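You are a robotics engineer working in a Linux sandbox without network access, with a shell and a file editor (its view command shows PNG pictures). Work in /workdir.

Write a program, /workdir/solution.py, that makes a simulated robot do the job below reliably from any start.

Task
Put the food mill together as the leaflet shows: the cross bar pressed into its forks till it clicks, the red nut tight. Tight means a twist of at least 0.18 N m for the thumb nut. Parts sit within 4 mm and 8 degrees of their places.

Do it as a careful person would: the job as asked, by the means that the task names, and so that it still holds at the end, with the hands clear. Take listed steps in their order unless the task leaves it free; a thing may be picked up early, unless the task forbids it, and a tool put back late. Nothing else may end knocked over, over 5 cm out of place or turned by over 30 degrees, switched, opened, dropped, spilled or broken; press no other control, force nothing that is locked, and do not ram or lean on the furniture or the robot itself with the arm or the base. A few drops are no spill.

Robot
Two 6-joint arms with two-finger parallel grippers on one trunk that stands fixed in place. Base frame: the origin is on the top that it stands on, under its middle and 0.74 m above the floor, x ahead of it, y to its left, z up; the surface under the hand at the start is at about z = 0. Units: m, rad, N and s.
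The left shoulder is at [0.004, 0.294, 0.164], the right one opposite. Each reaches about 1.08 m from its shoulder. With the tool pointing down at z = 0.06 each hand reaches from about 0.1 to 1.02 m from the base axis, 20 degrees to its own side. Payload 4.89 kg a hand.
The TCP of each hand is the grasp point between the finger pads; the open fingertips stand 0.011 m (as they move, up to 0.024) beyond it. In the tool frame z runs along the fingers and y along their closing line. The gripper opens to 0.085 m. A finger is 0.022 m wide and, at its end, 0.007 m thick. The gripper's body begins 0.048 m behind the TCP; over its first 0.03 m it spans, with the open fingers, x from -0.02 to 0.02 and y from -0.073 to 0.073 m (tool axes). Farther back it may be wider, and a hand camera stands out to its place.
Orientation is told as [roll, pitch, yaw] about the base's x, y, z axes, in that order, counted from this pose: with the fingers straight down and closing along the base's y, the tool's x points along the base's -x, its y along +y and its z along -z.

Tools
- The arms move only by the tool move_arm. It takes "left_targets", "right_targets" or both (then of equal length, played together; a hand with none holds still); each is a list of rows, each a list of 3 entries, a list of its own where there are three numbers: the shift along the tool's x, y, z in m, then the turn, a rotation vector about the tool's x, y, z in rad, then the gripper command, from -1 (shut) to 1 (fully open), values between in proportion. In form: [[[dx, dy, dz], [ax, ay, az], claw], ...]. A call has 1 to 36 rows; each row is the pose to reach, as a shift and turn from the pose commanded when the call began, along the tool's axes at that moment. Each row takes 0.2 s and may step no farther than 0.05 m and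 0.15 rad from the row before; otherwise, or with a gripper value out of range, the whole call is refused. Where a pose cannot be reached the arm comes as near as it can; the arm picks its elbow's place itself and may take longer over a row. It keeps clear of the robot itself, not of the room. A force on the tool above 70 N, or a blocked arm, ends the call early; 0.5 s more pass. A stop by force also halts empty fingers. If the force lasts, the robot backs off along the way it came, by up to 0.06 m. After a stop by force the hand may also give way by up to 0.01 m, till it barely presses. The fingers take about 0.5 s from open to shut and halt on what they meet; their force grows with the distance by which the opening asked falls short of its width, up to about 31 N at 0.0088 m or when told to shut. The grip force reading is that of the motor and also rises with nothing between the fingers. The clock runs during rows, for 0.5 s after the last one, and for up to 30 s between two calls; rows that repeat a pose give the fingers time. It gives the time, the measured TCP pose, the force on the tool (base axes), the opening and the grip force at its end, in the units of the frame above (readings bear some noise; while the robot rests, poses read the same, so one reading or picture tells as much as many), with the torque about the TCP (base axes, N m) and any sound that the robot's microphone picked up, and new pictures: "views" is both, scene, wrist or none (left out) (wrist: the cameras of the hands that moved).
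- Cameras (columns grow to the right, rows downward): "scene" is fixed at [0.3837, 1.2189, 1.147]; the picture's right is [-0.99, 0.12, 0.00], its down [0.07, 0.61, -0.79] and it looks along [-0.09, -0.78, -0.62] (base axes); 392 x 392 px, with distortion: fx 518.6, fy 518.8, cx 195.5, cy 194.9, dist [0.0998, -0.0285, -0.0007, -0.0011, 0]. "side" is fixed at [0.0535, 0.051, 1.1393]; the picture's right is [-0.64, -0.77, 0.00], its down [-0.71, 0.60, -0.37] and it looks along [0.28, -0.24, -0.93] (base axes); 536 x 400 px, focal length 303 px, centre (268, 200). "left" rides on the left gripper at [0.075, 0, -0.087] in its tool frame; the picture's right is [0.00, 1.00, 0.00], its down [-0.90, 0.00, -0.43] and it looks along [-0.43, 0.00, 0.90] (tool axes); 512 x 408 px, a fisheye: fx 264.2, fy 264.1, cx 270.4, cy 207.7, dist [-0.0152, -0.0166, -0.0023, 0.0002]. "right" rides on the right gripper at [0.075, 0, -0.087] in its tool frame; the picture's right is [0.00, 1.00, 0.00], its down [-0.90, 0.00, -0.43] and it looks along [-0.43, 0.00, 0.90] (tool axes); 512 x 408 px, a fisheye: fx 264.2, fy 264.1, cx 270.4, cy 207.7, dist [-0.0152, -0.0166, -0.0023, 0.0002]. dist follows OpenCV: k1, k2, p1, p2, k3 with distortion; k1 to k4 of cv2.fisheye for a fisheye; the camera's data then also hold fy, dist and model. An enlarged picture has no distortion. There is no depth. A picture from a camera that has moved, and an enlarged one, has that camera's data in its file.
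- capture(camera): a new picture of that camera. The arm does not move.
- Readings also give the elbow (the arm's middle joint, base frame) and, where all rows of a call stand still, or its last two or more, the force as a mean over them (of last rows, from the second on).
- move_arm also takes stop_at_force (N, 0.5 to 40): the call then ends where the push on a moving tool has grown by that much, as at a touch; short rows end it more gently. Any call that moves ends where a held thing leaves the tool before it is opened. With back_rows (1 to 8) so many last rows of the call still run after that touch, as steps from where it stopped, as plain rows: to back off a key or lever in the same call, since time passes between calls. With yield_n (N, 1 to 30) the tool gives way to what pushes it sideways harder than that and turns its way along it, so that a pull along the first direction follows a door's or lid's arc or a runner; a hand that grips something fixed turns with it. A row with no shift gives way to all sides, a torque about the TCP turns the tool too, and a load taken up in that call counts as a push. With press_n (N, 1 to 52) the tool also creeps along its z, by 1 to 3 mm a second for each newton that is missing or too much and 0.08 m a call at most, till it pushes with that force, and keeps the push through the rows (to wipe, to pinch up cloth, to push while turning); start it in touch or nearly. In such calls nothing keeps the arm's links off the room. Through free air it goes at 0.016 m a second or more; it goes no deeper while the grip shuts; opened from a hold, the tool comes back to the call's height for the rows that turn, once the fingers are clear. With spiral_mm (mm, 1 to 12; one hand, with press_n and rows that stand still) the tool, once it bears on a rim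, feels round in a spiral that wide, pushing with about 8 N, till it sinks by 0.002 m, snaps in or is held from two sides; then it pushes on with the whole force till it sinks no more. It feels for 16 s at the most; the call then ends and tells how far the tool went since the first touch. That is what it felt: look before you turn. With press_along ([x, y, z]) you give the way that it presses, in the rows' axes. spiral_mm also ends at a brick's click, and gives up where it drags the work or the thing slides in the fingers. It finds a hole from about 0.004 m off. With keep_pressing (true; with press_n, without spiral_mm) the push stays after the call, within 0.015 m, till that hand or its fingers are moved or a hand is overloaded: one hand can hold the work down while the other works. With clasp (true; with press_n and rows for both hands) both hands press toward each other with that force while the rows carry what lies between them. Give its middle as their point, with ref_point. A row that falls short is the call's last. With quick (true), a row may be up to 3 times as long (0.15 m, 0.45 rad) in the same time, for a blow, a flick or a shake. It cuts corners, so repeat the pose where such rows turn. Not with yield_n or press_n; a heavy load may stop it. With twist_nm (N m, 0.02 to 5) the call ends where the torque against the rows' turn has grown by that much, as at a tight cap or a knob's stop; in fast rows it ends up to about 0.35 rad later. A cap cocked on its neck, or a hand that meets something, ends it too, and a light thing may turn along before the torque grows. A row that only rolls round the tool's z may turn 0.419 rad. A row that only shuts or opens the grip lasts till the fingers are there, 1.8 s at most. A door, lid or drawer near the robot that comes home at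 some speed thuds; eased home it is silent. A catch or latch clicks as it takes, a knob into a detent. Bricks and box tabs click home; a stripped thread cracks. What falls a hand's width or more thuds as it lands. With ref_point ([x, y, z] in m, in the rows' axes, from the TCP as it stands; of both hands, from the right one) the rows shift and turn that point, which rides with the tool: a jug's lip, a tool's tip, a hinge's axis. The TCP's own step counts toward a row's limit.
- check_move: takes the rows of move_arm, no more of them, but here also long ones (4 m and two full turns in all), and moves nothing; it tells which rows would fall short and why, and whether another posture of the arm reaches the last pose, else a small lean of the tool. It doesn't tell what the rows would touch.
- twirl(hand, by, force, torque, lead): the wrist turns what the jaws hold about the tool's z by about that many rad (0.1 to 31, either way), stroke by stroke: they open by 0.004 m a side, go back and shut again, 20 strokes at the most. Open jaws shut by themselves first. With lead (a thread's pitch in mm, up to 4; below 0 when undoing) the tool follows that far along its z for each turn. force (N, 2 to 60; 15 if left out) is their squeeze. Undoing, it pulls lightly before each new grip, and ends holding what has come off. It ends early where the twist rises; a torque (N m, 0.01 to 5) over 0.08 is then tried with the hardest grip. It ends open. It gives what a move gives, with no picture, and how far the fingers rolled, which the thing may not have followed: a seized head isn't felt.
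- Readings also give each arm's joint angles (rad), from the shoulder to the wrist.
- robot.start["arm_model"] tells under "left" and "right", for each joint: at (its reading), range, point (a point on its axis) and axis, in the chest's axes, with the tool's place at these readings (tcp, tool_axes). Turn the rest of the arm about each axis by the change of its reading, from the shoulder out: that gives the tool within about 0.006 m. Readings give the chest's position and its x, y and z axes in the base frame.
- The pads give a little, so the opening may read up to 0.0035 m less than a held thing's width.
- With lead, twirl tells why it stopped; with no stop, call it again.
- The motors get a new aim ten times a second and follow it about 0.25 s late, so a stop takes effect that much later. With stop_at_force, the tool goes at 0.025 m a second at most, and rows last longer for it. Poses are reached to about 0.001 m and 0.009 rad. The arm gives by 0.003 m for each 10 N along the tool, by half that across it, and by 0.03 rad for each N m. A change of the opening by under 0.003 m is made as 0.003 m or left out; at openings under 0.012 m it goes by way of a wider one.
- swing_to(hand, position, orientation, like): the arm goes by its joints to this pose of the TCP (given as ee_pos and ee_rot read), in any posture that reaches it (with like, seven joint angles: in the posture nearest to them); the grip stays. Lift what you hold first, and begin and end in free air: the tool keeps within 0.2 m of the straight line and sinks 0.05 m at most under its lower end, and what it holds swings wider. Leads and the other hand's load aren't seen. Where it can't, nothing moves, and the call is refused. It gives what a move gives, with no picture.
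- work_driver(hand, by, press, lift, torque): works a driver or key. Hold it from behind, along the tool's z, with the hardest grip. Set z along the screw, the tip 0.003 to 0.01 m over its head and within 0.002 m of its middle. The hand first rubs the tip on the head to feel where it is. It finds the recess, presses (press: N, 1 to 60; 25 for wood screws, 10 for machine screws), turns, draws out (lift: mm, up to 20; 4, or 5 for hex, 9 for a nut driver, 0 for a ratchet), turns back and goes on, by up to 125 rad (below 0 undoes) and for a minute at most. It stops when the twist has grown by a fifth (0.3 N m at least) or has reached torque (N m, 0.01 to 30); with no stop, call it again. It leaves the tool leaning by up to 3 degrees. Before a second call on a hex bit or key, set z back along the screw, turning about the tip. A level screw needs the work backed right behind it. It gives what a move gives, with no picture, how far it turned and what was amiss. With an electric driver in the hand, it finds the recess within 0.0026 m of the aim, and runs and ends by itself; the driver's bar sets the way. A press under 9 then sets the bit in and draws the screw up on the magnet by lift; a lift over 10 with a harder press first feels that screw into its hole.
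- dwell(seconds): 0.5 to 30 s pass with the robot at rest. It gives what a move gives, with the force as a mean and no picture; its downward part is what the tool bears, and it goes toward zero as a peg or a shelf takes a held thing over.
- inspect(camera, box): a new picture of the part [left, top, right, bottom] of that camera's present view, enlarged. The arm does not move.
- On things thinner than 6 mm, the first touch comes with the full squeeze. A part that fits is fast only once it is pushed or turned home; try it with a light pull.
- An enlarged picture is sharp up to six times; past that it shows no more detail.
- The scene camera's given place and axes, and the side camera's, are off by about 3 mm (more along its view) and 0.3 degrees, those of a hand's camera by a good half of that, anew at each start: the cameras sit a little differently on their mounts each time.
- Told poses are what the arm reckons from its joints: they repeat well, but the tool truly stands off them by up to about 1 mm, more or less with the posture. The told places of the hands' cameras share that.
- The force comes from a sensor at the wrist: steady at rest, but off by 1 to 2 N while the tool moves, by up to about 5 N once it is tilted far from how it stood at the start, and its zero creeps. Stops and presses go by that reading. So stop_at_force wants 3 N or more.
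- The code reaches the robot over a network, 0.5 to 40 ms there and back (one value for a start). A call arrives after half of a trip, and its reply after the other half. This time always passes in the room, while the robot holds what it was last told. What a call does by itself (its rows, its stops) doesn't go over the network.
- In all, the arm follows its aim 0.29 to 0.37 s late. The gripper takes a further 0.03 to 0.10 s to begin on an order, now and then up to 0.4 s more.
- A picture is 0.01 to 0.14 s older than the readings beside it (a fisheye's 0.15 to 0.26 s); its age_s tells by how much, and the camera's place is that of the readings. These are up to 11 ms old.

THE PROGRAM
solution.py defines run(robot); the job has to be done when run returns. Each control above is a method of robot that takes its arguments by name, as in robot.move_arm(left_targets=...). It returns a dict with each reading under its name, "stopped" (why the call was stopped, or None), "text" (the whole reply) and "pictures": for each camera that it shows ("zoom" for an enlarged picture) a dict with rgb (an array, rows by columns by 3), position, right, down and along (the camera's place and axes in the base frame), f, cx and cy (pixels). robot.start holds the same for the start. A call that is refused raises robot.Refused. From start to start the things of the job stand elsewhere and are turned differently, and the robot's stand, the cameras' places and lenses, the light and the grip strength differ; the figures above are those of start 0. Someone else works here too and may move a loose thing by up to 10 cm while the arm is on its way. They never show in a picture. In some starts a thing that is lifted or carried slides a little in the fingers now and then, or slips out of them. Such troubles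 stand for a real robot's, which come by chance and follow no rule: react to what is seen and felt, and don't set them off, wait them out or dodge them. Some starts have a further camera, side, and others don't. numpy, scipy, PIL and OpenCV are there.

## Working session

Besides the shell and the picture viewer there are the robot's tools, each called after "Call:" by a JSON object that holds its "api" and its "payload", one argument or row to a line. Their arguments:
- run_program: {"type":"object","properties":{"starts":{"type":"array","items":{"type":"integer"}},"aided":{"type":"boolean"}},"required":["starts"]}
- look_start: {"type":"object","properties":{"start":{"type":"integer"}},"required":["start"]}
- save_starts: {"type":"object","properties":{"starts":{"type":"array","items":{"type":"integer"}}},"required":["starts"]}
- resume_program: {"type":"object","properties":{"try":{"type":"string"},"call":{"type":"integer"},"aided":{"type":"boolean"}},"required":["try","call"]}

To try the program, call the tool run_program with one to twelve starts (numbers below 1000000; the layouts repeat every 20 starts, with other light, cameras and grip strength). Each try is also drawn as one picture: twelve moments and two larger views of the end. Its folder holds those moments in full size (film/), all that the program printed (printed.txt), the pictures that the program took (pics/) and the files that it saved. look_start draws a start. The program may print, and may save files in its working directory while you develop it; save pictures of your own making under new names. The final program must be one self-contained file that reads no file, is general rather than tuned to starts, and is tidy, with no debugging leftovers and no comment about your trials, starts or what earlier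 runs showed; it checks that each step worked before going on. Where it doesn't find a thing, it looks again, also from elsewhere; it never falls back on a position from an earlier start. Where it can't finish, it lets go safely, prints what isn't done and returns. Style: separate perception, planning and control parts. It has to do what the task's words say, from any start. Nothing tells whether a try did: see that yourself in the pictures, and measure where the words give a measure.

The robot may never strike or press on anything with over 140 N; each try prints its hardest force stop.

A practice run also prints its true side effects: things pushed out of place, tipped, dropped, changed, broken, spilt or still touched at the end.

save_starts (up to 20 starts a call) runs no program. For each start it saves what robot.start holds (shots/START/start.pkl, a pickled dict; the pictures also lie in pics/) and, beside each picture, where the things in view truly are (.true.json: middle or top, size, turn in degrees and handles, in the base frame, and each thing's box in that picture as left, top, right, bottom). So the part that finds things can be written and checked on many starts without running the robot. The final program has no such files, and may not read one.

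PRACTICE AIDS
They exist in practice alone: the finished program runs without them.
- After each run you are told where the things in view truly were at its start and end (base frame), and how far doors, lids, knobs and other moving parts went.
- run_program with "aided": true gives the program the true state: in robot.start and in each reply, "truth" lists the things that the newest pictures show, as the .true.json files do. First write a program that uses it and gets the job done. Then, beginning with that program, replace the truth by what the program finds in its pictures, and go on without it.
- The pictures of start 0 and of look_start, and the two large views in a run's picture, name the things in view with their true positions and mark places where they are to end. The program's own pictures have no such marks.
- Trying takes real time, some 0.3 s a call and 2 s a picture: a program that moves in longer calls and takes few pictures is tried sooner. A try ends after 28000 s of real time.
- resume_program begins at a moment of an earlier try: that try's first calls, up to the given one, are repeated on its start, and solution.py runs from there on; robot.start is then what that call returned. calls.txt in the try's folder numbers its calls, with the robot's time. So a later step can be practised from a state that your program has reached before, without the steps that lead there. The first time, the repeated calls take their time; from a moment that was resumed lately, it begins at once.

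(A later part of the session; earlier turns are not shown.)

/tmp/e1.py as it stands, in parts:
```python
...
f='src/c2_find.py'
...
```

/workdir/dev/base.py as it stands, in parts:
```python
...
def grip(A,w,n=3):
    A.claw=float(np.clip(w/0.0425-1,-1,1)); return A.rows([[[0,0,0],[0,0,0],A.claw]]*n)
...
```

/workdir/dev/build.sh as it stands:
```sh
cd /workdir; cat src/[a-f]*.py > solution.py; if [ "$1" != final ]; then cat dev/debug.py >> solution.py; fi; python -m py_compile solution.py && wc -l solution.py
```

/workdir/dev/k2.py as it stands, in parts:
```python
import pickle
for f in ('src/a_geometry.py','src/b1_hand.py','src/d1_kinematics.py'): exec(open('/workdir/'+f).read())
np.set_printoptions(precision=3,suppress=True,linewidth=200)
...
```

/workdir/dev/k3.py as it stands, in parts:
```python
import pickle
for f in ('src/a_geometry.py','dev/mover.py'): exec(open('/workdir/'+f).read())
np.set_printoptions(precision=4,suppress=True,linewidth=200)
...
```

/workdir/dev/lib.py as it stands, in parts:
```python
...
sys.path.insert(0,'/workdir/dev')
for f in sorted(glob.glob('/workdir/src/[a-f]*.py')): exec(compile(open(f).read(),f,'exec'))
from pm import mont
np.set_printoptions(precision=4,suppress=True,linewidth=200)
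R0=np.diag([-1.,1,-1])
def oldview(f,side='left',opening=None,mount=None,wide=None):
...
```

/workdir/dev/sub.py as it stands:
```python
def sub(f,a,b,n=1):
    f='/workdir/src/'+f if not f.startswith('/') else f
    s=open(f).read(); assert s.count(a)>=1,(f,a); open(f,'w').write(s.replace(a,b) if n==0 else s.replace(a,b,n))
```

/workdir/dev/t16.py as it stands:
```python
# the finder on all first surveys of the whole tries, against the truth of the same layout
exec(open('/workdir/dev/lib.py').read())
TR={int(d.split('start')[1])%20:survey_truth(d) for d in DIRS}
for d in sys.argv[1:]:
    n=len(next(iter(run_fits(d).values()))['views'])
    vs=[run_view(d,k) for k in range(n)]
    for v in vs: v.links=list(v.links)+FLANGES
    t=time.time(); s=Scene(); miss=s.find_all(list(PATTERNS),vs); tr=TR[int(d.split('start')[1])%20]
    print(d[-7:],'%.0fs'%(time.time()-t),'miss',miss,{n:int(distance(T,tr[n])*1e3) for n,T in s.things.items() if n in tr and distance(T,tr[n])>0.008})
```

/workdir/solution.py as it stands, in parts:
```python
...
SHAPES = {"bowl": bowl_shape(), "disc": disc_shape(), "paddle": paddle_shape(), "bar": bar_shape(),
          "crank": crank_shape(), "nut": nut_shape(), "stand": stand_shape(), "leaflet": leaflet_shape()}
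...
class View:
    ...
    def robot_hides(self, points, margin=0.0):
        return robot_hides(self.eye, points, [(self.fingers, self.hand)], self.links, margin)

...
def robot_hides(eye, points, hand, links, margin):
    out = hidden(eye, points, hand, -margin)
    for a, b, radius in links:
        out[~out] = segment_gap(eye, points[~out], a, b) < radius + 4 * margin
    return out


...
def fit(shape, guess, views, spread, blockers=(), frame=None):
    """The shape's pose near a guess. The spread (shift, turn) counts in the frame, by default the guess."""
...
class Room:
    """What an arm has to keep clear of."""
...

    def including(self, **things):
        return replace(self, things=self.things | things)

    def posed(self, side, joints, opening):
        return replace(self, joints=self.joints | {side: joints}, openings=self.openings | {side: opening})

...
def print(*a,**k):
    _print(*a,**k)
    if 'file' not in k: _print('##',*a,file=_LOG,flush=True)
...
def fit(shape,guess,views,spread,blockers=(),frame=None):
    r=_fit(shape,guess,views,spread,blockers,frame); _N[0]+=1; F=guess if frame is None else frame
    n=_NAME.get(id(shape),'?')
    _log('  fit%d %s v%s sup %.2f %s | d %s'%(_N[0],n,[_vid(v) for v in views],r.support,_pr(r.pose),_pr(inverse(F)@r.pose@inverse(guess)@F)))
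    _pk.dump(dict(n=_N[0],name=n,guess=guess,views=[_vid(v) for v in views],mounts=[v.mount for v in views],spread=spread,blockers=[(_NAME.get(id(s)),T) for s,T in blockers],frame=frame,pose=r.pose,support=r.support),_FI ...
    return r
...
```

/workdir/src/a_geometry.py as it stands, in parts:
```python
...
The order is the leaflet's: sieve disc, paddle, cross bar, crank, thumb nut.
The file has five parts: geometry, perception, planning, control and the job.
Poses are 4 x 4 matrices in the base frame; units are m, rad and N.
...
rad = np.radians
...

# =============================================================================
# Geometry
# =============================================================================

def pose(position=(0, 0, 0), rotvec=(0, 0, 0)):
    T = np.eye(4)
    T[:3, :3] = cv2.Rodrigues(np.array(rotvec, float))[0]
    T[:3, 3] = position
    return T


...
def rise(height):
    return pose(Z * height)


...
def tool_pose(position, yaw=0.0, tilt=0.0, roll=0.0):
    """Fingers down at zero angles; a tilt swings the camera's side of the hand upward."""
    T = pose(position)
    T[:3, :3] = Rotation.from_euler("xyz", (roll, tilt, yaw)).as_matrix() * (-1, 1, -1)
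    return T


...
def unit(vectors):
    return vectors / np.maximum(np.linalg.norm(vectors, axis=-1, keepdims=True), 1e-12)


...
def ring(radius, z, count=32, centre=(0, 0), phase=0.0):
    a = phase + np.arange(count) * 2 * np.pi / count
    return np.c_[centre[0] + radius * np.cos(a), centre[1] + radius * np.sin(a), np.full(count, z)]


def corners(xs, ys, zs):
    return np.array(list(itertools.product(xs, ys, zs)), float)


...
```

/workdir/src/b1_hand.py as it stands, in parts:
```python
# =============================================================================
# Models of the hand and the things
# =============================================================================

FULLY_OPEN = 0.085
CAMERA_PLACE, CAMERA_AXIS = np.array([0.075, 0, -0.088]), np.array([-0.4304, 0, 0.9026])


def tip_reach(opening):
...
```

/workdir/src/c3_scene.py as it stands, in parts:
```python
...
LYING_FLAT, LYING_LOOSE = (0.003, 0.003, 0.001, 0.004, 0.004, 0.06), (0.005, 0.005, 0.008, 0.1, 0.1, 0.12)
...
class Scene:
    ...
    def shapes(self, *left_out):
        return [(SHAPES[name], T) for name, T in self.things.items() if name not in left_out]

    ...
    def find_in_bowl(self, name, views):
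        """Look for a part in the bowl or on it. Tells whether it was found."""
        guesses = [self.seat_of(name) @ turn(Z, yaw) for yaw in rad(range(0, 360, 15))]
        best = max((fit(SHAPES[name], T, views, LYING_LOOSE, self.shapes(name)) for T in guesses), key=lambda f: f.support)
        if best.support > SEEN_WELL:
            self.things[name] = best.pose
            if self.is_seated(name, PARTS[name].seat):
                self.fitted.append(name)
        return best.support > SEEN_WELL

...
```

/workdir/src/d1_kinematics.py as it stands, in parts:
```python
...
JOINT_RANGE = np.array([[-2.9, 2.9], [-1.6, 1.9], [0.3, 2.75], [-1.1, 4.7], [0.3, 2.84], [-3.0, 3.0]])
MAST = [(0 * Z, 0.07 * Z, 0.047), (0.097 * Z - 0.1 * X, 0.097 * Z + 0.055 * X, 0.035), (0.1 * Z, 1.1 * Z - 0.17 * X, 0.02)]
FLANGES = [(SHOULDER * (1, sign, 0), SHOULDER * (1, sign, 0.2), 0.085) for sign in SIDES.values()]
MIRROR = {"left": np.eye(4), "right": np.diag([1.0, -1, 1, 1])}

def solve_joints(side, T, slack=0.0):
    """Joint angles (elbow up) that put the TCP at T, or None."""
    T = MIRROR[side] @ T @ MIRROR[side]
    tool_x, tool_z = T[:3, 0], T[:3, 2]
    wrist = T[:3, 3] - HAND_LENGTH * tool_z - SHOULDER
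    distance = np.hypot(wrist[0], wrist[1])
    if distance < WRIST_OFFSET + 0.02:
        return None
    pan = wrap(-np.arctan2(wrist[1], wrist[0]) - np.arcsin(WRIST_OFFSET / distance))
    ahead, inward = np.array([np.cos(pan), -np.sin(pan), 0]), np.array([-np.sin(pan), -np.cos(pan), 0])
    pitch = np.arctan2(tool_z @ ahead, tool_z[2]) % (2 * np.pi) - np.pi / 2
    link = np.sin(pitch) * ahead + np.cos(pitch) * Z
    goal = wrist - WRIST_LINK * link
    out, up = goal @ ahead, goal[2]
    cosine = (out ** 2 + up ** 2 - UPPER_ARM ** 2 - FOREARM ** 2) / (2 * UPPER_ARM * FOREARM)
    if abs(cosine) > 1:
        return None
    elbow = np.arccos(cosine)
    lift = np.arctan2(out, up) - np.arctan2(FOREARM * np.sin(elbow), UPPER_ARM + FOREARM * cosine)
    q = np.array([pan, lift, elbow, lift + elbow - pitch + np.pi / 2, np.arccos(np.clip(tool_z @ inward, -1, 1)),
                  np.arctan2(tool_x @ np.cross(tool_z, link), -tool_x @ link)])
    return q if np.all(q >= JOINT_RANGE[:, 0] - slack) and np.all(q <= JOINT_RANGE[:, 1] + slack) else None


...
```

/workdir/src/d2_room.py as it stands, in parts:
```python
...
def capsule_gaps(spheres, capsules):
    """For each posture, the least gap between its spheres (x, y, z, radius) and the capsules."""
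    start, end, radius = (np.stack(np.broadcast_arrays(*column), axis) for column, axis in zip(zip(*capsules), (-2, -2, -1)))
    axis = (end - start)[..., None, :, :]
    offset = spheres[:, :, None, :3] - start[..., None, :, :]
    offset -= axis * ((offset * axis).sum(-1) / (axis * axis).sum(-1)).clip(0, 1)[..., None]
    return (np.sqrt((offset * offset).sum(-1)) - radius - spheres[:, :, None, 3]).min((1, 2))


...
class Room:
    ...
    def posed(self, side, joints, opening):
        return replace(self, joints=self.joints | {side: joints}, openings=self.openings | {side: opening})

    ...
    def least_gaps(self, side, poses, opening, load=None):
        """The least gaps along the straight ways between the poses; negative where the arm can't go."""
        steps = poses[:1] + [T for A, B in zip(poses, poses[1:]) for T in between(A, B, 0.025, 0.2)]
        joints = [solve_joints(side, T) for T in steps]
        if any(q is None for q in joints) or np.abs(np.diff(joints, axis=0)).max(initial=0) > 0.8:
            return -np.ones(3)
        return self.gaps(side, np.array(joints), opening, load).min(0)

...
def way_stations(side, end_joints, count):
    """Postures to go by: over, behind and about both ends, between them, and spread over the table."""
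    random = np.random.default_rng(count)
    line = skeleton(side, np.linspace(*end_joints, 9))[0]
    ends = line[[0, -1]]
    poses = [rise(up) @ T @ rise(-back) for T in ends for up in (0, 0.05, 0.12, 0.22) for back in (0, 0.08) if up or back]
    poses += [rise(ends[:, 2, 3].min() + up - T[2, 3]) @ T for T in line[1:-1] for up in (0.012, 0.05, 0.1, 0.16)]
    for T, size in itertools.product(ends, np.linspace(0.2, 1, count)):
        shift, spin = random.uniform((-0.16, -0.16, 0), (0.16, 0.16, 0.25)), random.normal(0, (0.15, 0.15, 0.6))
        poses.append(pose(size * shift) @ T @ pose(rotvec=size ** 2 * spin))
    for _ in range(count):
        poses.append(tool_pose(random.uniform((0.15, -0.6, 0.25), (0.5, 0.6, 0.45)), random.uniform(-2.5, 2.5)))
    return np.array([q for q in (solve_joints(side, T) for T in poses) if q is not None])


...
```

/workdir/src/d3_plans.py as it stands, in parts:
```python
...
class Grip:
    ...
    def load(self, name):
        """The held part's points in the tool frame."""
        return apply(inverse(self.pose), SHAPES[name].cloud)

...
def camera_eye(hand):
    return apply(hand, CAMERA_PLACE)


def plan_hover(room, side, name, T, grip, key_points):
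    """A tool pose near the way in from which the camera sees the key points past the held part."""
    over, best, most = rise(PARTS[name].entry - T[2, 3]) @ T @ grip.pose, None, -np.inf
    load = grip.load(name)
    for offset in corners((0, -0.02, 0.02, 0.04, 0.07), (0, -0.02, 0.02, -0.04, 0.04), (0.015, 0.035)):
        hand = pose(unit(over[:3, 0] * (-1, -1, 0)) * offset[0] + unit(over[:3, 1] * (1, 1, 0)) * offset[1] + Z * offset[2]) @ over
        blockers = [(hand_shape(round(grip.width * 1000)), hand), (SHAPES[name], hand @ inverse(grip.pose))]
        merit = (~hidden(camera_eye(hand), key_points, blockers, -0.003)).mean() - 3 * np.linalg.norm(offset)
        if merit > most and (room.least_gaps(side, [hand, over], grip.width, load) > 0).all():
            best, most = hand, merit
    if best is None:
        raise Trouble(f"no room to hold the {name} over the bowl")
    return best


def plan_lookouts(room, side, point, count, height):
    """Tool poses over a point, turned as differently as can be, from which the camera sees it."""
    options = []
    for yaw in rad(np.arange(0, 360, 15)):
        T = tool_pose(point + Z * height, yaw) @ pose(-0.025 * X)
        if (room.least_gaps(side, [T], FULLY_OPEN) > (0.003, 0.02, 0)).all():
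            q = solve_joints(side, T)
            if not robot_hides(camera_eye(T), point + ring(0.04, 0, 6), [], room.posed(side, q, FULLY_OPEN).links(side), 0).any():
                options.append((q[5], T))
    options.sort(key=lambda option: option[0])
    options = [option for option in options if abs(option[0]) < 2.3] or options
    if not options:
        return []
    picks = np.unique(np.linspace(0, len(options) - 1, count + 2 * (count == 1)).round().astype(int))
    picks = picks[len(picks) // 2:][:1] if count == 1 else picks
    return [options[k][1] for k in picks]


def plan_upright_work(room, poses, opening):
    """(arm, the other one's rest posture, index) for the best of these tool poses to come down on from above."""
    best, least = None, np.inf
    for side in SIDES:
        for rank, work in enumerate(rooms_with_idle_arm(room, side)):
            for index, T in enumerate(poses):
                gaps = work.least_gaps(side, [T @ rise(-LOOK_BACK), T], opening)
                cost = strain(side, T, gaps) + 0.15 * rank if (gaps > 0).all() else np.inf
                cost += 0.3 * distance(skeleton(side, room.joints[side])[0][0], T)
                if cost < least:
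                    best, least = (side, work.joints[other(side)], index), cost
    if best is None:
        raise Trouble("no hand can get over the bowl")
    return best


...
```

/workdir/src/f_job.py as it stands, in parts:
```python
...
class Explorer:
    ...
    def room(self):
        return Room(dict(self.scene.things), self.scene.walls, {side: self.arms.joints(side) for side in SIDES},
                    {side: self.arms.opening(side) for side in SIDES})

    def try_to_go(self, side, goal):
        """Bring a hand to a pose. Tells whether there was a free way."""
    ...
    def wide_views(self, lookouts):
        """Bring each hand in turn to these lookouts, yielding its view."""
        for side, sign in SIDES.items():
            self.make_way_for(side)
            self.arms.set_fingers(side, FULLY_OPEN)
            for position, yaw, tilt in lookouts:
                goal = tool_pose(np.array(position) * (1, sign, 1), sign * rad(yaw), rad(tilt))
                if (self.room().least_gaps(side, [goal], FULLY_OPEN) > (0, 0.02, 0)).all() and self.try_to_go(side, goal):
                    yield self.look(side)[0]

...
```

```bash
cd /workdir; cat > /tmp/e3.py <<'E'
import os
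exec(open('/workdir/dev/sub.py').read())
k=open('src/d1_kinematics.py').read(); h=open('src/b1_hand.py').read()
head='''

# =============================================================================
# Planning
# =============================================================================
'''
assert k.startswith(head)
k=k[len(head):]
consts,funcs=k.split('\n\n\ndef solve_joints',1); funcs='def solve_joints'+funcs
consts=consts.strip('\n').replace('''(0.097 * Z - 0.1 * X, 0.097 * Z + 0.055 * X, 0.035), (0.1''','''(0.097 * Z - 0.1 * X, 0.097 * Z + 0.055 * X, 0.035),
        (0.1''')
h=h.replace('Models of the hand and the things','Models of the robot and the things')
h=h.replace('''FULLY_OPEN = 0.085
CAMERA_PLACE, CAMERA_AXIS = np.array([0.075, 0, -0.088]), np.array([-0.4304, 0, 0.9026])

''',consts+'''
FULLY_OPEN, CAMERA_PLACE = 0.085, np.array([0.075, 0, -0.088])


'''+funcs+'\n')
open('src/b1_robot.py','w').write(h); os.remove('src/b1_hand.py'); os.remove('src/d1_kinematics.py')
r=open('src/d2_room.py').read(); os.remove('src/d2_room.py')
open('src/d1_room.py','w').write(head+r[1:]); os.rename('src/d3_plans.py','src/d2_plans.py')
sub('a_geometry.py','The file has five parts: geometry, perception, planning, control and the job.','The file has six parts: geometry, models, perception, planning, control and the job.')
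sub('c3_scene.py','''        best = max((fit(SHAPES[name], T, views, LYING_LOOSE, self.shapes(name)) for T in guesses), key=lambda f: f.support)
''','''        fits = [fit(SHAPES[name], T, views, LYING_LOOSE, self.shapes(name)) for T in guesses]
        best = max(fits, key=lambda found: found.support)
''')
sub('d1_room.py','''    start, end, radius = (np.stack(np.broadcast_arrays(*column), axis) for column, axis in zip(zip(*capsules), (-2, -2, -1)))
''','''    columns = [np.broadcast_arrays(*column) for column in zip(*capsules)]
    start, end, radius = np.stack(columns[0], -2), np.stack(columns[1], -2), np.stack(columns[2], -1)
''')
sub('d1_room.py','''    poses = [rise(up) @ T @ rise(-back) for T in ends for up in (0, 0.05, 0.12, 0.22) for back in (0, 0.08) if up or back]
''','''    poses = [rise(up) @ T @ rise(-back) for T, up, back in itertools.product(ends, (0, 0.05, 0.12, 0.22), (0, 0.08))
             if up or back]
''')
sub('d2_plans.py','''    load = grip.load(name)
    for offset in corners((0, -0.02, 0.02, 0.04, 0.07), (0, -0.02, 0.02, -0.04, 0.04), (0.015, 0.035)):
        hand = pose(unit(over[:3, 0] * (-1, -1, 0)) * offset[0] + unit(over[:3, 1] * (1, 1, 0)) * offset[1] + Z * offset[2]) @ over
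''','''    load, axes = grip.load(name), unit(np.array([over[:3, 0] * (-1, -1, 0), over[:3, 1] * (1, 1, 0), Z]))
    for offset in corners((0, -0.02, 0.02, 0.04, 0.07), (0, -0.02, 0.02, -0.04, 0.04), (0.015, 0.035)):
        hand = pose(offset @ axes) @ over
''')
s=open('src/d2_plans.py').read()
a=s.index('def plan_lookouts('); b=s.index('def plan_upright_work(')
s=s[:a]+'''def plan_lookouts(room, side, point, count, height):
    """Tool poses over a point, turned as differently as can be, from which the camera sees it."""
    options = []
    for yaw in rad(np.arange(0, 360, 15)):
        T = tool_pose(point + Z * height, yaw) @ pose(-0.025 * X)
        if (room.least_gaps(side, [T], FULLY_OPEN) > (0.003, 0.02, 0)).all():
            q = solve_joints(side, T)
            links = room.posed(side, q, FULLY_OPEN).links(side)
            if not robot_hides(camera_eye(T), point + ring(0.04, 0, 6), [], links, 0).any():
                options.append((q[5], T))
    options.sort(key=lambda option: option[0])
    poses = [T for roll, T in options if abs(roll) < 2.3] or [T for _, T in options]
    return [poses[k] for k in np.linspace(0, len(poses) - 1, min(count, len(poses))).round().astype(int)]


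'''+s[b:]
open('src/d2_plans.py','w').write(s)
sub('f_job.py','''                if (self.room().least_gaps(side, [goal], FULLY_OPEN) > (0, 0.02, 0)).all() and self.try_to_go(side, goal):
''','''                roomy = (self.room().least_gaps(side, [goal], FULLY_OPEN) > (0, 0.02, 0)).all()
                if roomy and self.try_to_go(side, goal):
''')
E
python /tmp/e3.py; sed -i 's/^R0=np.diag/CAMERA_AXIS=np.array([-0.4304,0,0.9026])\nR0=np.diag/' dev/lib.py; sh dev/build.sh final; awk 'length>120{print FILENAME":"FNR": "length}' src/*.py
cat > dev/unused.py <<'E'
import ast,re,collections
src=open('/workdir/solution.py').read(); t=ast.parse(src)
words=collections.Counter(re.findall(r'\w+',src))
for n in ast.walk(t):
    if isinstance(n,(ast.FunctionDef,ast.ClassDef)) and words[n.name]<2: print('def',n.name)
    if isinstance(n,ast.Name) and isinstance(n.ctx,ast.Store) and words[n.id]<2: print('name',n.id,n.lineno)
    if isinstance(n,ast.Attribute) and isinstance(n.ctx,ast.Store) and words[n.attr]<2: print('attr',n.attr)
    if isinstance(n,ast.FunctionDef):
        loads={x.id for x in ast.walk(n) if isinstance(x,ast.Name) and isinstance(x.ctx,ast.Load)}
        for x in ast.walk(n):
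            if isinstance(x,ast.Name) and isinstance(x.ctx,ast.Store) and x.id not in loads and x.id!='_': print('local',n.name,x.id)
        for a in n.args.args:
            if a.arg not in loads and a.arg!='self': print('arg',n.name,a.arg)
E
python dev/unused.py; cat /tmp/t16.out
```

```text
2066 solution.py
src/c3_scene.py:121: 123
src/d1_kinematics.py:10: 123
src/d2_room.py:22: 125
src/d2_room.py:130: 122
src/d3_plans.py:223: 131
src/d3_plans.py:240: 130
src/f_job.py:71: 122
def run
def including
name CAMERA_AXIS 247Traceback (most recent call last):
  File "/tmp/e3.py", line 10, in <module>
    assert k.startswith(head)
           ~~~~~~~~~~~~^^^^^^
AssertionError
```

```bash
cd /workdir; head -8 src/d1_kinematics.py | cat -A | cut -c1-90; head -3 src/d2_room.py | cat -A | cut -c1-60; head -3 src/b1_hand.py | cat -A | cut -c1-60; ps aux | grep t16 | head -2
```

```text
$
# =============================================================================$
# Planning$
# =============================================================================$
$
SHOULDER = np.array([0.06, 0.42, 0.164])$
UPPER_ARM, FOREARM, WRIST_LINK, HAND_LENGTH = 0.425, 0.392, 0.1, 0.242$
UPPER_OFFSET, FORE_OFFSET, WRIST_OFFSET = 0.138, 0.007, 0.134$
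$
$
SELF_MARGIN, FREE_MARGIN = 0.038, 0.03$
$
$
# ==========================================================
agent     9103  0.0  0.0   4320  2652 ?        S    03:14   0:00 grep t16
```

```bash
cd /workdir; sed -i 's/^assert k.startswith(head)$/k="\\n"+k; assert k.startswith(head)/' /tmp/e3.py; python /tmp/e3.py; python - <<'E'
exec(open('/workdir/dev/sub.py').read())
s=open('/workdir/src/d1_room.py').read()
a=s.index('    def including('); b=s.index('    def posed(')
open('/workdir/src/d1_room.py','w').write(s[:a]+s[b:])
E
grep -n "including" dev/*.py | head; sh dev/build.sh final; awk 'length>120{print FILENAME":"FNR": "length}' src/*.py; python dev/unused.py; python - <<'E'
import re
s=open('/workdir/solution.py').read()
for m in re.finditer(r'\n\n\n\n+',s): print('many blanks',s[:m.start()].count('\n'))
for m in re.finditer(r'[^\n]\n\n?(def |class |@dataclass|@functools.lru)',s):
    if not s[:m.start()+1].split('\n')[-1].startswith('@'): print('few blanks',s[:m.start()].count('\n'))
E
cat /tmp/t16.out; export OMP_NUM_THREADS=1; python -u dev/t16.py runs/030_start6[0-5] > /tmp/t16a.out 2>&1 & python -u dev/t16.py runs/030_start6[6-9] runs/030_start7* runs/029* > /tmp/t16b.out 2>&1; wait; cat /tmp/t16a.out /tmp/t16b.out
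```

```text
dev/t10.py:6:        room=room.including(**{k:room.things['bowl']@rise(p.seat)})
dev/t21.py:10:            t=time.time(); line=simulate(room.including(**{n:T}),n)
dev/t21.py:12:        room=room.including(**{n:room.things['bowl']@rise(p.seat)})
dev/t22.py:5:    T=pose((0.29,0.2,0),Z*rad(yaw))@RESTS['crank'][3]; t=time.time(); print(simulate(room.including(crank=T),'crank'),time.time()-t,flush=True)
dev/t22.py:7:    T=pose((0.17,-0.02,0),Z*rad(yaw))@RESTS['bar'][1]; t=time.time(); print(yaw,simulate(room.including(bar=T),'bar'),time.time()-t,flush=True)
dev/t9.py:26:                r=r.posed(side,solve_joints(side,T@g.pose),g.width).posed(other(side),r.joints[other(side)],g2.wide).including(**{n:T})
dev/t9.py:37:            room=room.including(**{n:Q})
dev/t9.py:46:      room=room.including(**{n:room.things['bowl']@rise(p.seat)})
2063 solution.py
def run
many blanks 339
few blanks 37
few blanks 471
few blanks 1513
start60 56s miss [] {}
start61 67s miss [] {}
start62 66s miss [] {}
start63 60s miss [] {}
start64 62s miss [] {}
start65 65s miss [] {}
start66 63s miss [] {}
start68 62s miss [] {}
start69 65s miss [] {}
start70 53s miss [] {}
start71 46s miss [] {}
start72 48s miss [] {}
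start67 47s miss [] {}
start75 46s miss [] {}
start60 49s miss [] {}
start61 50s miss [] {}
start62 49s miss [] {}
start63 49s miss [] {}
start64 51s miss [] {}
start65 60s miss [] {}
start66 49s miss [] {}
start68 48s miss [] {}
start69 55s miss [] {}
start70 49s miss [] {}
start71 50s miss [] {}
start72 53s miss [] {}
start67 48s miss [] {}
start75 50s miss [] {}
```

```bash
cd /workdir; cat >> dev/lib.py <<'E'
Room.including=lambda self,**things: replace(self,things=self.things|things)
E
sed -n 335,345p solution.py | cut -c1-80; sed -n 468,475p solution.py | cut -c1-80; sed -n 1510,1516p solution.py | cut -c1-80; python - <<'E'
import glob,re
for f in sorted(glob.glob('/workdir/src/[a-f]*.py')):
    s=open(f).read(); t=re.sub(r'\n\n\n\n+','\n\n\n',s)
    if not f.endswith('a_geometry.py'): t='\n\n'+t.lstrip('\n')
    t=t.rstrip('\n')+'\n'
    if t!=s: print('fixed',f); open(f,'w').write(t)
E
sh dev/build.sh; cd dev; OMP_NUM_THREADS=1 timeout 500 python t9.py 0 7 2>&1 | tail -12 | cut -c1-200
```

```text
    finger = [(x, inner + 0.004, tip - 0.0045, 0.0045) for x in (-0.007, 0, 0.00
    finger += [(x, inner + 0.0065, tip - z, 0.007) for x in (-0.005, 0.005) for 
    finger += [(0, inner + 0.008, tip - 0.046, 0.015), (0, inner + 0.021, tip - 
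               (0, inner / 2 + 0.037, (tip - 0.054 + knuckle) / 2, 0.02), (0, 0.
    body = [(0, 0, -0.075, 0.03), (-0.042, 0, -0.099, 0.028), (0.08, 0, -0.097, 
    return np.vstack([body, finger, np.array(finger) * (1, -1, 1, 1)])



# The parts stand on their own z = 0, with their axis (or hole) on z.
KNOB, STAND_HEIGHT = np.array([0, 0.069, 0.028]), 0.014


# =============================================================================
# Perception
# =============================================================================

class View:
    """A hand camera's picture, with the camera's pose and the pose of the hand 


# =============================================================================
# Control
# =============================================================================

class Arms:
fixed /workdir/src/b1_robot.py
2140 solution.py
0 13s  |dis r s25 i0.0 r18,12 |pad r s0 i0.0 r24,13 |bar r s25 i0.0 off r18,19 |cra r s0 i0.0 r21,17 |nut r s56 i0.0 r17,14 MOVE[ 0.46 -0.6 ] lean0 s56 |nut r s0 i0.0 r13,22
7 8s  |dis r s0 i0.0 r17,14 |pad r s0 i0.0 r9,20 |bar r s0 i0.0 r51,18 |cra l s0 i0.0 r15,19 |nut l s12 i0.0 r24,18
```

Call:
{"api": "run_program", "payload": {
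  "starts": [73,74,76,77,78,79,80,81,82,83,84,92]
}}

```text
start 73: the program ran to its end; ended at 665 s after 221 calls; force stops 0; side effects: none; picture: runs/035_start73/film.png
truly, at the start (base frame, m): food mill bowl middle [0.428, 0.001, 0.064], turned -12.0 degrees; sieve disc middle [0.285, -0.335, 0.014], turned -65.0 degrees; paddle middle [0.496, -0.389, 0.056], turned -42.0 degrees; mill crank middle [0.581, 0.278, 0.02], turned -10.0 degrees; cross bar middle [0.166, 0.167, 0.005], turned -148.0 degrees; thumb nut middle [0.237, -0.114, 0.008], turned 89.0 degrees; paddle stand middle [0.485, -0.25, 0.016], turned -90.0 degrees; leaflet middle [0.695, -0.056, 0.133], turned -91.0 degrees
truly, at the end (base frame, m): food mill bowl middle [0.428, 0.001, 0.064], turned -12.0 degrees; sieve disc middle [0.417, -0.042, 0.058], turned -88.0 degrees; paddle middle [0.418, -0.041, 0.103], turned 79.0 degrees; mill crank middle [0.421, -0.005, 0.149], turned -5.0 degrees; cross bar middle [0.418, -0.042, 0.121], turned 168.0 degrees; thumb nut middle [0.418, -0.04, 0.154], turned 98.0 degrees; paddle stand middle [0.485, -0.25, 0.016], turned -90.0 degrees; leaflet middle [0.695, -0.056, 0.133], turned -91.0 degrees
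Done: find the parts.
Trying again: something slipped out of the left hand.
Done: fit the disc.
Done: fit the paddle.
Done: fit the bar.
Done: click the bar home.
Done: fit the crank.
Done: fit the nut.
Done: tighten the nut.

start 74: the program ran to its end; ended at 670 s after 224 calls; force stops 0; side effects: none; picture: runs/035_start74/film.png
truly, at the start (base frame, m): food mill bowl middle [0.31, 0.013, 0.064], turned -13.0 degrees; sieve disc middle [0.239, -0.311, 0.014], turned -148.0 degrees; paddle middle [0.421, -0.24, 0.07], turned 0.0 degrees; mill crank middle [0.457, 0.309, 0.02], turned 102.0 degrees; cross bar middle [0.097, 0.267, 0.005], turned 28.0 degrees; thumb nut middle [0.411, -0.443, 0.008], turned -154.0 degrees; leaflet middle [0.599, -0.055, 0.133], turned -90.0 degrees; paddle stand middle [0.397, -0.23, 0.016], turned -68.0 degrees
truly, at the end (base frame, m): food mill bowl middle [0.31, 0.013, 0.064], turned -13.0 degrees; sieve disc middle [0.299, -0.03, 0.058], turned -141.0 degrees; paddle middle [0.299, -0.029, 0.103], turned -19.0 degrees; mill crank middle [0.307, 0.006, 0.149], turned -13.0 degrees; cross bar middle [0.3, -0.03, 0.121], turned -13.0 degrees; thumb nut middle [0.299, -0.028, 0.154], turned -96.0 degrees; paddle stand middle [0.397, -0.23, 0.016], turned -68.0 degrees; leaflet middle [0.599, -0.055, 0.133], turned -90.0 degrees
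Done: find the parts.
Done: fit the disc.
Done: fit the paddle.
Done: fit the bar.
Done: click the bar home.
Trying again: something slipped out of the left hand.
Done: fit the crank.
Done: fit the nut.
Done: tighten the nut.

start 76: the program ran to its end; ended at 657 s after 216 calls; force stops 0; side effects: none; picture: runs/035_start76/film.png
truly, at the start (base frame, m): food mill bowl middle [0.376, -0.077, 0.064], turned 2.0 degrees; sieve disc middle [0.216, -0.369, 0.014], turned -169.0 degrees; paddle middle [0.467, -0.431, 0.056], turned -83.0 degrees; mill crank middle [0.365, 0.157, 0.02], turned 142.0 degrees; cross bar middle [0.107, -0.014, 0.005], turned -109.0 degrees; thumb nut middle [0.338, -0.44, 0.008], turned -3.0 degrees
truly, at the end (base frame, m): food mill bowl middle [0.376, -0.078, 0.064], turned 2.0 degrees; sieve disc middle [0.378, -0.12, 0.058], turned -125.0 degrees; paddle middle [0.379, -0.122, 0.103], turned 35.0 degrees; mill crank middle [0.402, -0.15, 0.149], turned -139.0 degrees; cross bar middle [0.378, -0.122, 0.121], turned -178.0 degrees; thumb nut middle [0.379, -0.123, 0.154], turned 112.0 degrees; paddle stand middle [0.485, -0.3, 0.016], turned -90.0 degrees; leaflet middle [0.724, -0.19, 0.133], turned -90.0 degrees
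Done: find the parts.
Trying again: the disc has moved.
Done: fit the disc.
Done: fit the paddle.
Done: fit the bar.
Done: click the bar home.
Done: fit the crank.
Done: fit the nut.
Done: tighten the nut.

start 77: the program ran to its end; ended at 777 s after 295 calls; force stops 0; side effects: none; picture: runs/035_start77/film.png
truly, at the start (base frame, m): food mill bowl middle [0.432, -0.14, 0.064], turned 1.0 degrees; sieve disc middle [0.196, -0.35, 0.014], turned 103.0 degrees; paddle middle [0.555, -0.503, 0.056], turned 111.0 degrees; mill crank middle [0.094, -0.162, 0.02], turned 134.0 degrees; cross bar middle [0.316, 0.209, 0.005], turned 117.0 degrees; thumb nut middle [0.439, -0.566, 0.008], turned -154.0 degrees; leaflet middle [0.688, -0.075, 0.133], turned -93.0 degrees
truly, at the end (base frame, m): food mill bowl middle [0.433, -0.14, 0.064], turned 1.0 degrees; sieve disc middle [0.433, -0.183, 0.058], turned 120.0 degrees; paddle middle [0.434, -0.185, 0.103], turned 126.0 degrees; mill crank middle [0.458, -0.212, 0.149], turned -138.0 degrees; cross bar middle [0.433, -0.184, 0.121], turned -179.0 degrees; thumb nut middle [0.435, -0.186, 0.154], turned 144.0 degrees; paddle stand middle [0.531, -0.394, 0.016], turned -97.0 degrees; leaflet middle [0.688, -0.075, 0.133], turned -93.0 degrees
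Done: find the parts.
Done: fit the disc.
Done: fit the paddle.
Trying again: something slipped out of the right hand.
Done: fit the bar.
Done: click the bar home.
Trying again: something slipped out of the left hand.
Done: fit the crank.
Done: fit the nut.
Done: tighten the nut.

start 78: the program ran to its end; ended at 1029 s after 388 calls; force stops 0; side effects: none; picture: runs/035_start78/film.png
truly, at the start (base frame, m): food mill bowl middle [0.251, 0.094, 0.064], turned 89.0 degrees; sieve disc middle [0.091, -0.153, 0.014], turned 125.0 degrees; paddle middle [0.457, -0.197, 0.056], turned 176.0 degrees; mill crank middle [0.237, 0.348, 0.02], turned -158.0 degrees; cross bar middle [0.278, 0.235, 0.005], turned 0.0 degrees; thumb nut middle [0.235, -0.131, 0.008], turned -31.0 degrees; leaflet middle [0.585, 0.161, 0.133], turned -80.0 degrees; paddle stand middle [0.407, -0.134, 0.016], turned -75.0 degrees
truly, at the end (base frame, m): food mill bowl middle [0.251, 0.094, 0.064], turned 89.0 degrees; sieve disc middle [0.296, 0.094, 0.058], turned 93.0 degrees; paddle middle [0.296, 0.094, 0.103], turned -120.0 degrees; mill crank middle [0.328, 0.08, 0.15], turned -114.0 degrees; cross bar middle [0.295, 0.094, 0.121], turned -91.0 degrees; thumb nut middle [0.296, 0.094, 0.154], turned 21.0 degrees; leaflet middle [0.585, 0.161, 0.133], turned -80.0 degrees; paddle stand middle [0.407, -0.134, 0.016], turned -75.0 degrees
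Done: find the parts.
Done: fit the disc.
Done: fit the paddle.
Trying again: something slipped out of the right hand.
Done: fit the bar.
The bar doesn't catch this way up; turning it over.
Trying again: the bar has moved.
Trying again: something slipped out of the right hand.
Done: fit the bar.
Done: click the bar home.
Done: fit the crank.
Done: fit the nut.
Done: tighten the nut.

start 79: the program ran to its end; ended at 582 s after 188 calls; force stops 0; side effects: none; picture: runs/035_start79/film.png
truly, at the start (base frame, m): food mill bowl middle [0.399, -0.078, 0.064], turned -5.0 degrees; sieve disc middle [0.327, -0.412, 0.014], turned -151.0 degrees; paddle middle [0.562, -0.394, 0.058], turned 102.0 degrees; mill crank middle [0.193, -0.08, 0.02], turned 80.0 degrees; cross bar middle [0.307, 0.217, 0.005], turned 102.0 degrees; thumb nut middle [0.492, -0.52, 0.008], turned 54.0 degrees; leaflet middle [0.667, -0.1, 0.133], turned -88.0 degrees; paddle stand middle [0.483, -0.342, 0.016], turned -85.0 degrees
truly, at the end (base frame, m): food mill bowl middle [0.398, -0.079, 0.064], turned -5.0 degrees; sieve disc middle [0.395, -0.124, 0.058], turned -142.0 degrees; paddle middle [0.394, -0.123, 0.103], turned 117.0 degrees; mill crank middle [0.373, -0.092, 0.149], turned 33.0 degrees; cross bar middle [0.394, -0.123, 0.121], turned -5.0 degrees; thumb nut middle [0.392, -0.121, 0.154], turned -16.0 degrees; paddle stand middle [0.483, -0.342, 0.016], turned -85.0 degrees; leaflet middle [0.667, -0.1, 0.133], turned -88.0 degrees
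Done: find the parts.
Done: fit the disc.
Done: fit the paddle.
Done: fit the bar.
Done: click the bar home.
Done: fit the crank.
Done: fit the nut.
Done: tighten the nut.

start 80: the program ran to its end; ended at 581 s after 197 calls; force stops 0; side effects: none; picture: runs/035_start80/film.png
truly, at the start (base frame, m): food mill bowl middle [0.364, -0.022, 0.064], turned -3.0 degrees; sieve disc middle [0.112, -0.265, 0.014], turned -116.0 degrees; paddle middle [0.359, -0.376, 0.056], turned 4.0 degrees; mill crank middle [0.349, 0.205, 0.02], turned -127.0 degrees; cross bar middle [0.172, 0.007, 0.005], turned 89.0 degrees; thumb nut middle [0.172, -0.458, 0.008], turned -19.0 degrees; leaflet middle [0.628, -0.069, 0.133], turned -100.0 degrees
truly, at the end (base frame, m): food mill bowl middle [0.364, -0.023, 0.064], turned -3.0 degrees; sieve disc middle [0.361, -0.067, 0.058], turned -91.0 degrees; paddle middle [0.362, -0.066, 0.103], turned 169.0 degrees; mill crank middle [0.365, -0.03, 0.149], turned -5.0 degrees; cross bar middle [0.362, -0.067, 0.121], turned -3.0 degrees; thumb nut middle [0.362, -0.065, 0.154], turned 69.0 degrees; paddle stand middle [0.369, -0.253, 0.016], turned -114.0 degrees; leaflet middle [0.628, -0.069, 0.133], turned -100.0 degrees
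Done: find the parts.
Done: fit the disc.
Done: fit the paddle.
Done: fit the bar.
Done: click the bar home.
Done: fit the crank.
Done: fit the nut.
Done: tighten the nut.

start 81: the program ran to its end; ended at 582 s after 186 calls; force stops 0; side effects: none; picture: runs/035_start81/film.png
truly, at the start (base frame, m): food mill bowl middle [0.397, 0.16, 0.064], turned 3.0 degrees; sieve disc middle [0.258, -0.101, 0.014], turned -100.0 degrees; paddle middle [0.331, -0.266, 0.056], turned 23.0 degrees; mill crank middle [0.405, 0.417, 0.02], turned -3.0 degrees; cross bar middle [0.202, 0.234, 0.005], turned -73.0 degrees; thumb nut middle [0.203, 0.087, 0.008], turned 47.0 degrees; paddle stand middle [0.485, -0.1, 0.016], turned -90.0 degrees; leaflet middle [0.656, 0.236, 0.133], turned -98.0 degrees
truly, at the end (base frame, m): food mill bowl middle [0.398, 0.158, 0.064], turned 3.0 degrees; sieve disc middle [0.398, 0.115, 0.058], turned -34.0 degrees; paddle middle [0.399, 0.114, 0.103], turned -86.0 degrees; mill crank middle [0.406, 0.078, 0.149], turned -170.0 degrees; cross bar middle [0.4, 0.114, 0.121], turned -177.0 degrees; thumb nut middle [0.4, 0.112, 0.154], turned -164.0 degrees; leaflet middle [0.656, 0.236, 0.133], turned -98.0 degrees; paddle stand middle [0.485, -0.1, 0.016], turned -90.0 degrees
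Done: find the parts.
Done: fit the disc.
Done: fit the paddle.
Done: fit the bar.
Done: click the bar home.
Done: fit the crank.
Done: fit the nut.
Done: tighten the nut.

start 82: the program ran to its end; ended at 539 s after 182 calls; force stops 0; side effects: none; picture: runs/035_start82/film.png
truly, at the start (base frame, m): food mill bowl middle [0.302, -0.134, 0.064], turned -92.0 degrees; sieve disc middle [0.199, -0.406, 0.014], turned -103.0 degrees; paddle middle [0.466, -0.465, 0.056], turned -1.0 degrees; mill crank middle [0.405, 0.082, 0.02], turned -112.0 degrees; cross bar middle [0.263, 0.17, 0.005], turned -82.0 degrees; thumb nut middle [0.509, -0.21, 0.008], turned -68.0 degrees; leaflet middle [0.662, -0.09, 0.133], turned -92.0 degrees; paddle stand middle [0.435, -0.35, 0.016], turned -90.0 degrees
truly, at the end (base frame, m): food mill bowl middle [0.302, -0.134, 0.064], turned -92.0 degrees; sieve disc middle [0.257, -0.131, 0.058], turned -119.0 degrees; paddle middle [0.258, -0.131, 0.103], turned 52.0 degrees; mill crank middle [0.289, -0.15, 0.149], turned -122.0 degrees; cross bar middle [0.258, -0.132, 0.121], turned -92.0 degrees; thumb nut middle [0.259, -0.132, 0.154], turned -163.0 degrees; paddle stand middle [0.435, -0.35, 0.016], turned -90.0 degrees; leaflet middle [0.662, -0.09, 0.133], turned -92.0 degrees
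Done: find the parts.
Done: fit the disc.
Done: fit the paddle.
Done: fit the bar.
Done: click the bar home.
Done: fit the crank.
Done: fit the nut.
Done: tighten the nut.

start 83: the program ran to its end; ended at 614 s after 205 calls; force stops 0; side effects: none; picture: runs/035_start83/film.png
truly, at the start (base frame, m): food mill bowl middle [0.336, 0.085, 0.064], turned -12.0 degrees; sieve disc middle [0.08, -0.188, 0.014], turned 29.0 degrees; paddle middle [0.376, -0.294, 0.056], turned 5.0 degrees; mill crank middle [0.148, 0.099, 0.02], turned 9.0 degrees; cross bar middle [0.397, 0.316, 0.005], turned 176.0 degrees; thumb nut middle [0.242, -0.449, 0.008], turned -68.0 degrees; leaflet middle [0.604, 0.044, 0.133], turned -86.0 degrees; paddle stand middle [0.319, -0.213, 0.016], turned -98.0 degrees
truly, at the end (base frame, m): food mill bowl middle [0.336, 0.084, 0.064], turned -13.0 degrees; sieve disc middle [0.326, 0.04, 0.058], turned 33.0 degrees; paddle middle [0.326, 0.042, 0.103], turned 179.0 degrees; mill crank middle [0.322, 0.078, 0.149], turned 5.0 degrees; cross bar middle [0.326, 0.041, 0.121], turned 168.0 degrees; thumb nut middle [0.325, 0.044, 0.154], turned -25.0 degrees; leaflet middle [0.604, 0.044, 0.133], turned -86.0 degrees; paddle stand middle [0.319, -0.213, 0.016], turned -98.0 degrees
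Done: find the parts.
Done: fit the disc.
Done: fit the paddle.
Done: fit the bar.
Done: click the bar home.
Done: fit the crank.
Done: fit the nut.
Done: tighten the nut.

start 84: the program ran to its end; ended at 592 s after 192 calls; force stops 0; side effects: none; picture: runs/035_start84/film.png
truly, at the start (base frame, m): food mill bowl middle [0.424, 0.041, 0.064], turned -11.0 degrees; sieve disc middle [0.469, -0.352, 0.014], turned -116.0 degrees; paddle middle [0.315, -0.33, 0.056], turned 1.0 degrees; mill crank middle [0.257, 0.123, 0.02], turned 174.0 degrees; cross bar middle [0.266, 0.355, 0.005], turned 143.0 degrees; thumb nut middle [0.259, -0.04, 0.008], turned -91.0 degrees; paddle stand middle [0.485, -0.2, 0.016], turned -90.0 degrees; leaflet middle [0.701, 0.075, 0.133], turned -84.0 degrees
truly, at the end (base frame, m): food mill bowl middle [0.424, 0.041, 0.064], turned -11.0 degrees; sieve disc middle [0.415, -0.001, 0.058], turned -13.0 degrees; paddle middle [0.416, -0.002, 0.103], turned 123.0 degrees; mill crank middle [0.44, -0.031, 0.149], turned -141.0 degrees; cross bar middle [0.416, -0.002, 0.121], turned 170.0 degrees; thumb nut middle [0.418, -0.004, 0.154], turned -109.0 degrees; paddle stand middle [0.485, -0.2, 0.016], turned -90.0 degrees; leaflet middle [0.701, 0.075, 0.133], turned -84.0 degrees
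Done: find the parts.
Trying again: the disc has moved.
Done: fit the disc.
Done: fit the paddle.
Done: fit the bar.
Done: click the bar home.
Done: fit the crank.
Done: fit the nut.
Done: tighten the nut.

start 92: the program ran to its end; ended at 623 s after 209 calls; force stops 0; side effects: none; picture: runs/035_start92/film.png
truly, at the start (base frame, m): food mill bowl middle [0.425, 0.18, 0.064], turned -168.0 degrees; sieve disc middle [0.246, -0.094, 0.014], turned -75.0 degrees; paddle middle [0.356, -0.27, 0.056], turned 49.0 degrees; mill crank middle [0.233, 0.371, 0.02], turned -33.0 degrees; cross bar middle [0.185, 0.147, 0.005], turned -105.0 degrees; thumb nut middle [0.525, -0.26, 0.008], turned 133.0 degrees; leaflet middle [0.688, 0.089, 0.133], turned -87.0 degrees; paddle stand middle [0.485, -0.1, 0.016], turned -90.0 degrees
truly, at the end (base frame, m): food mill bowl middle [0.425, 0.182, 0.064], turned -168.0 degrees; sieve disc middle [0.416, 0.225, 0.058], turned -3.0 degrees; paddle middle [0.416, 0.224, 0.103], turned -164.0 degrees; mill crank middle [0.429, 0.191, 0.149], turned -159.0 degrees; cross bar middle [0.416, 0.225, 0.121], turned -168.0 degrees; thumb nut middle [0.416, 0.223, 0.154], turned -114.0 degrees; leaflet middle [0.688, 0.089, 0.133], turned -87.0 degrees; paddle stand middle [0.485, -0.1, 0.016], turned -90.0 degrees
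Done: find the parts.
Done: fit the disc.
Trying again: the paddle has moved.
Done: fit the paddle.
Done: fit the bar.
Done: click the bar home.
Done: fit the crank.
Done: fit the nut.
Done: tighten the nut.
```

```bash
cd /workdir; ls runs/035_start83 | grep -v "^v[0-9]" | head -30; cat runs/035_start83/printed.txt | tail -15; ls runs/035_start83/pics | tail -4; ls runs/035_start83/film | head -30
```

```text
calls.txt
film
film.png
fits.pkl
log.txt
pics
printed.txt
solution.py
state.pkl
state1.pkl
state2.pkl
state3.pkl
state4.pkl
state5.pkl
state6.pkl
Done: find the parts.
Done: fit the disc.
Done: fit the paddle.
Done: fit the bar.
Done: click the bar home.
Done: fit the crank.
Done: fit the nut.
Done: tighten the nut.
239_right.json
239_right.png
240_zoom.json
240_zoom.png
00_0s.png
01_21s.png
02_72s.png
03_91s.png
04_120s.png
05_147s.png
06_188s.png
07_223s.png
08_277s.png
09_335s.png
10_480s.png
11_614s.png
```

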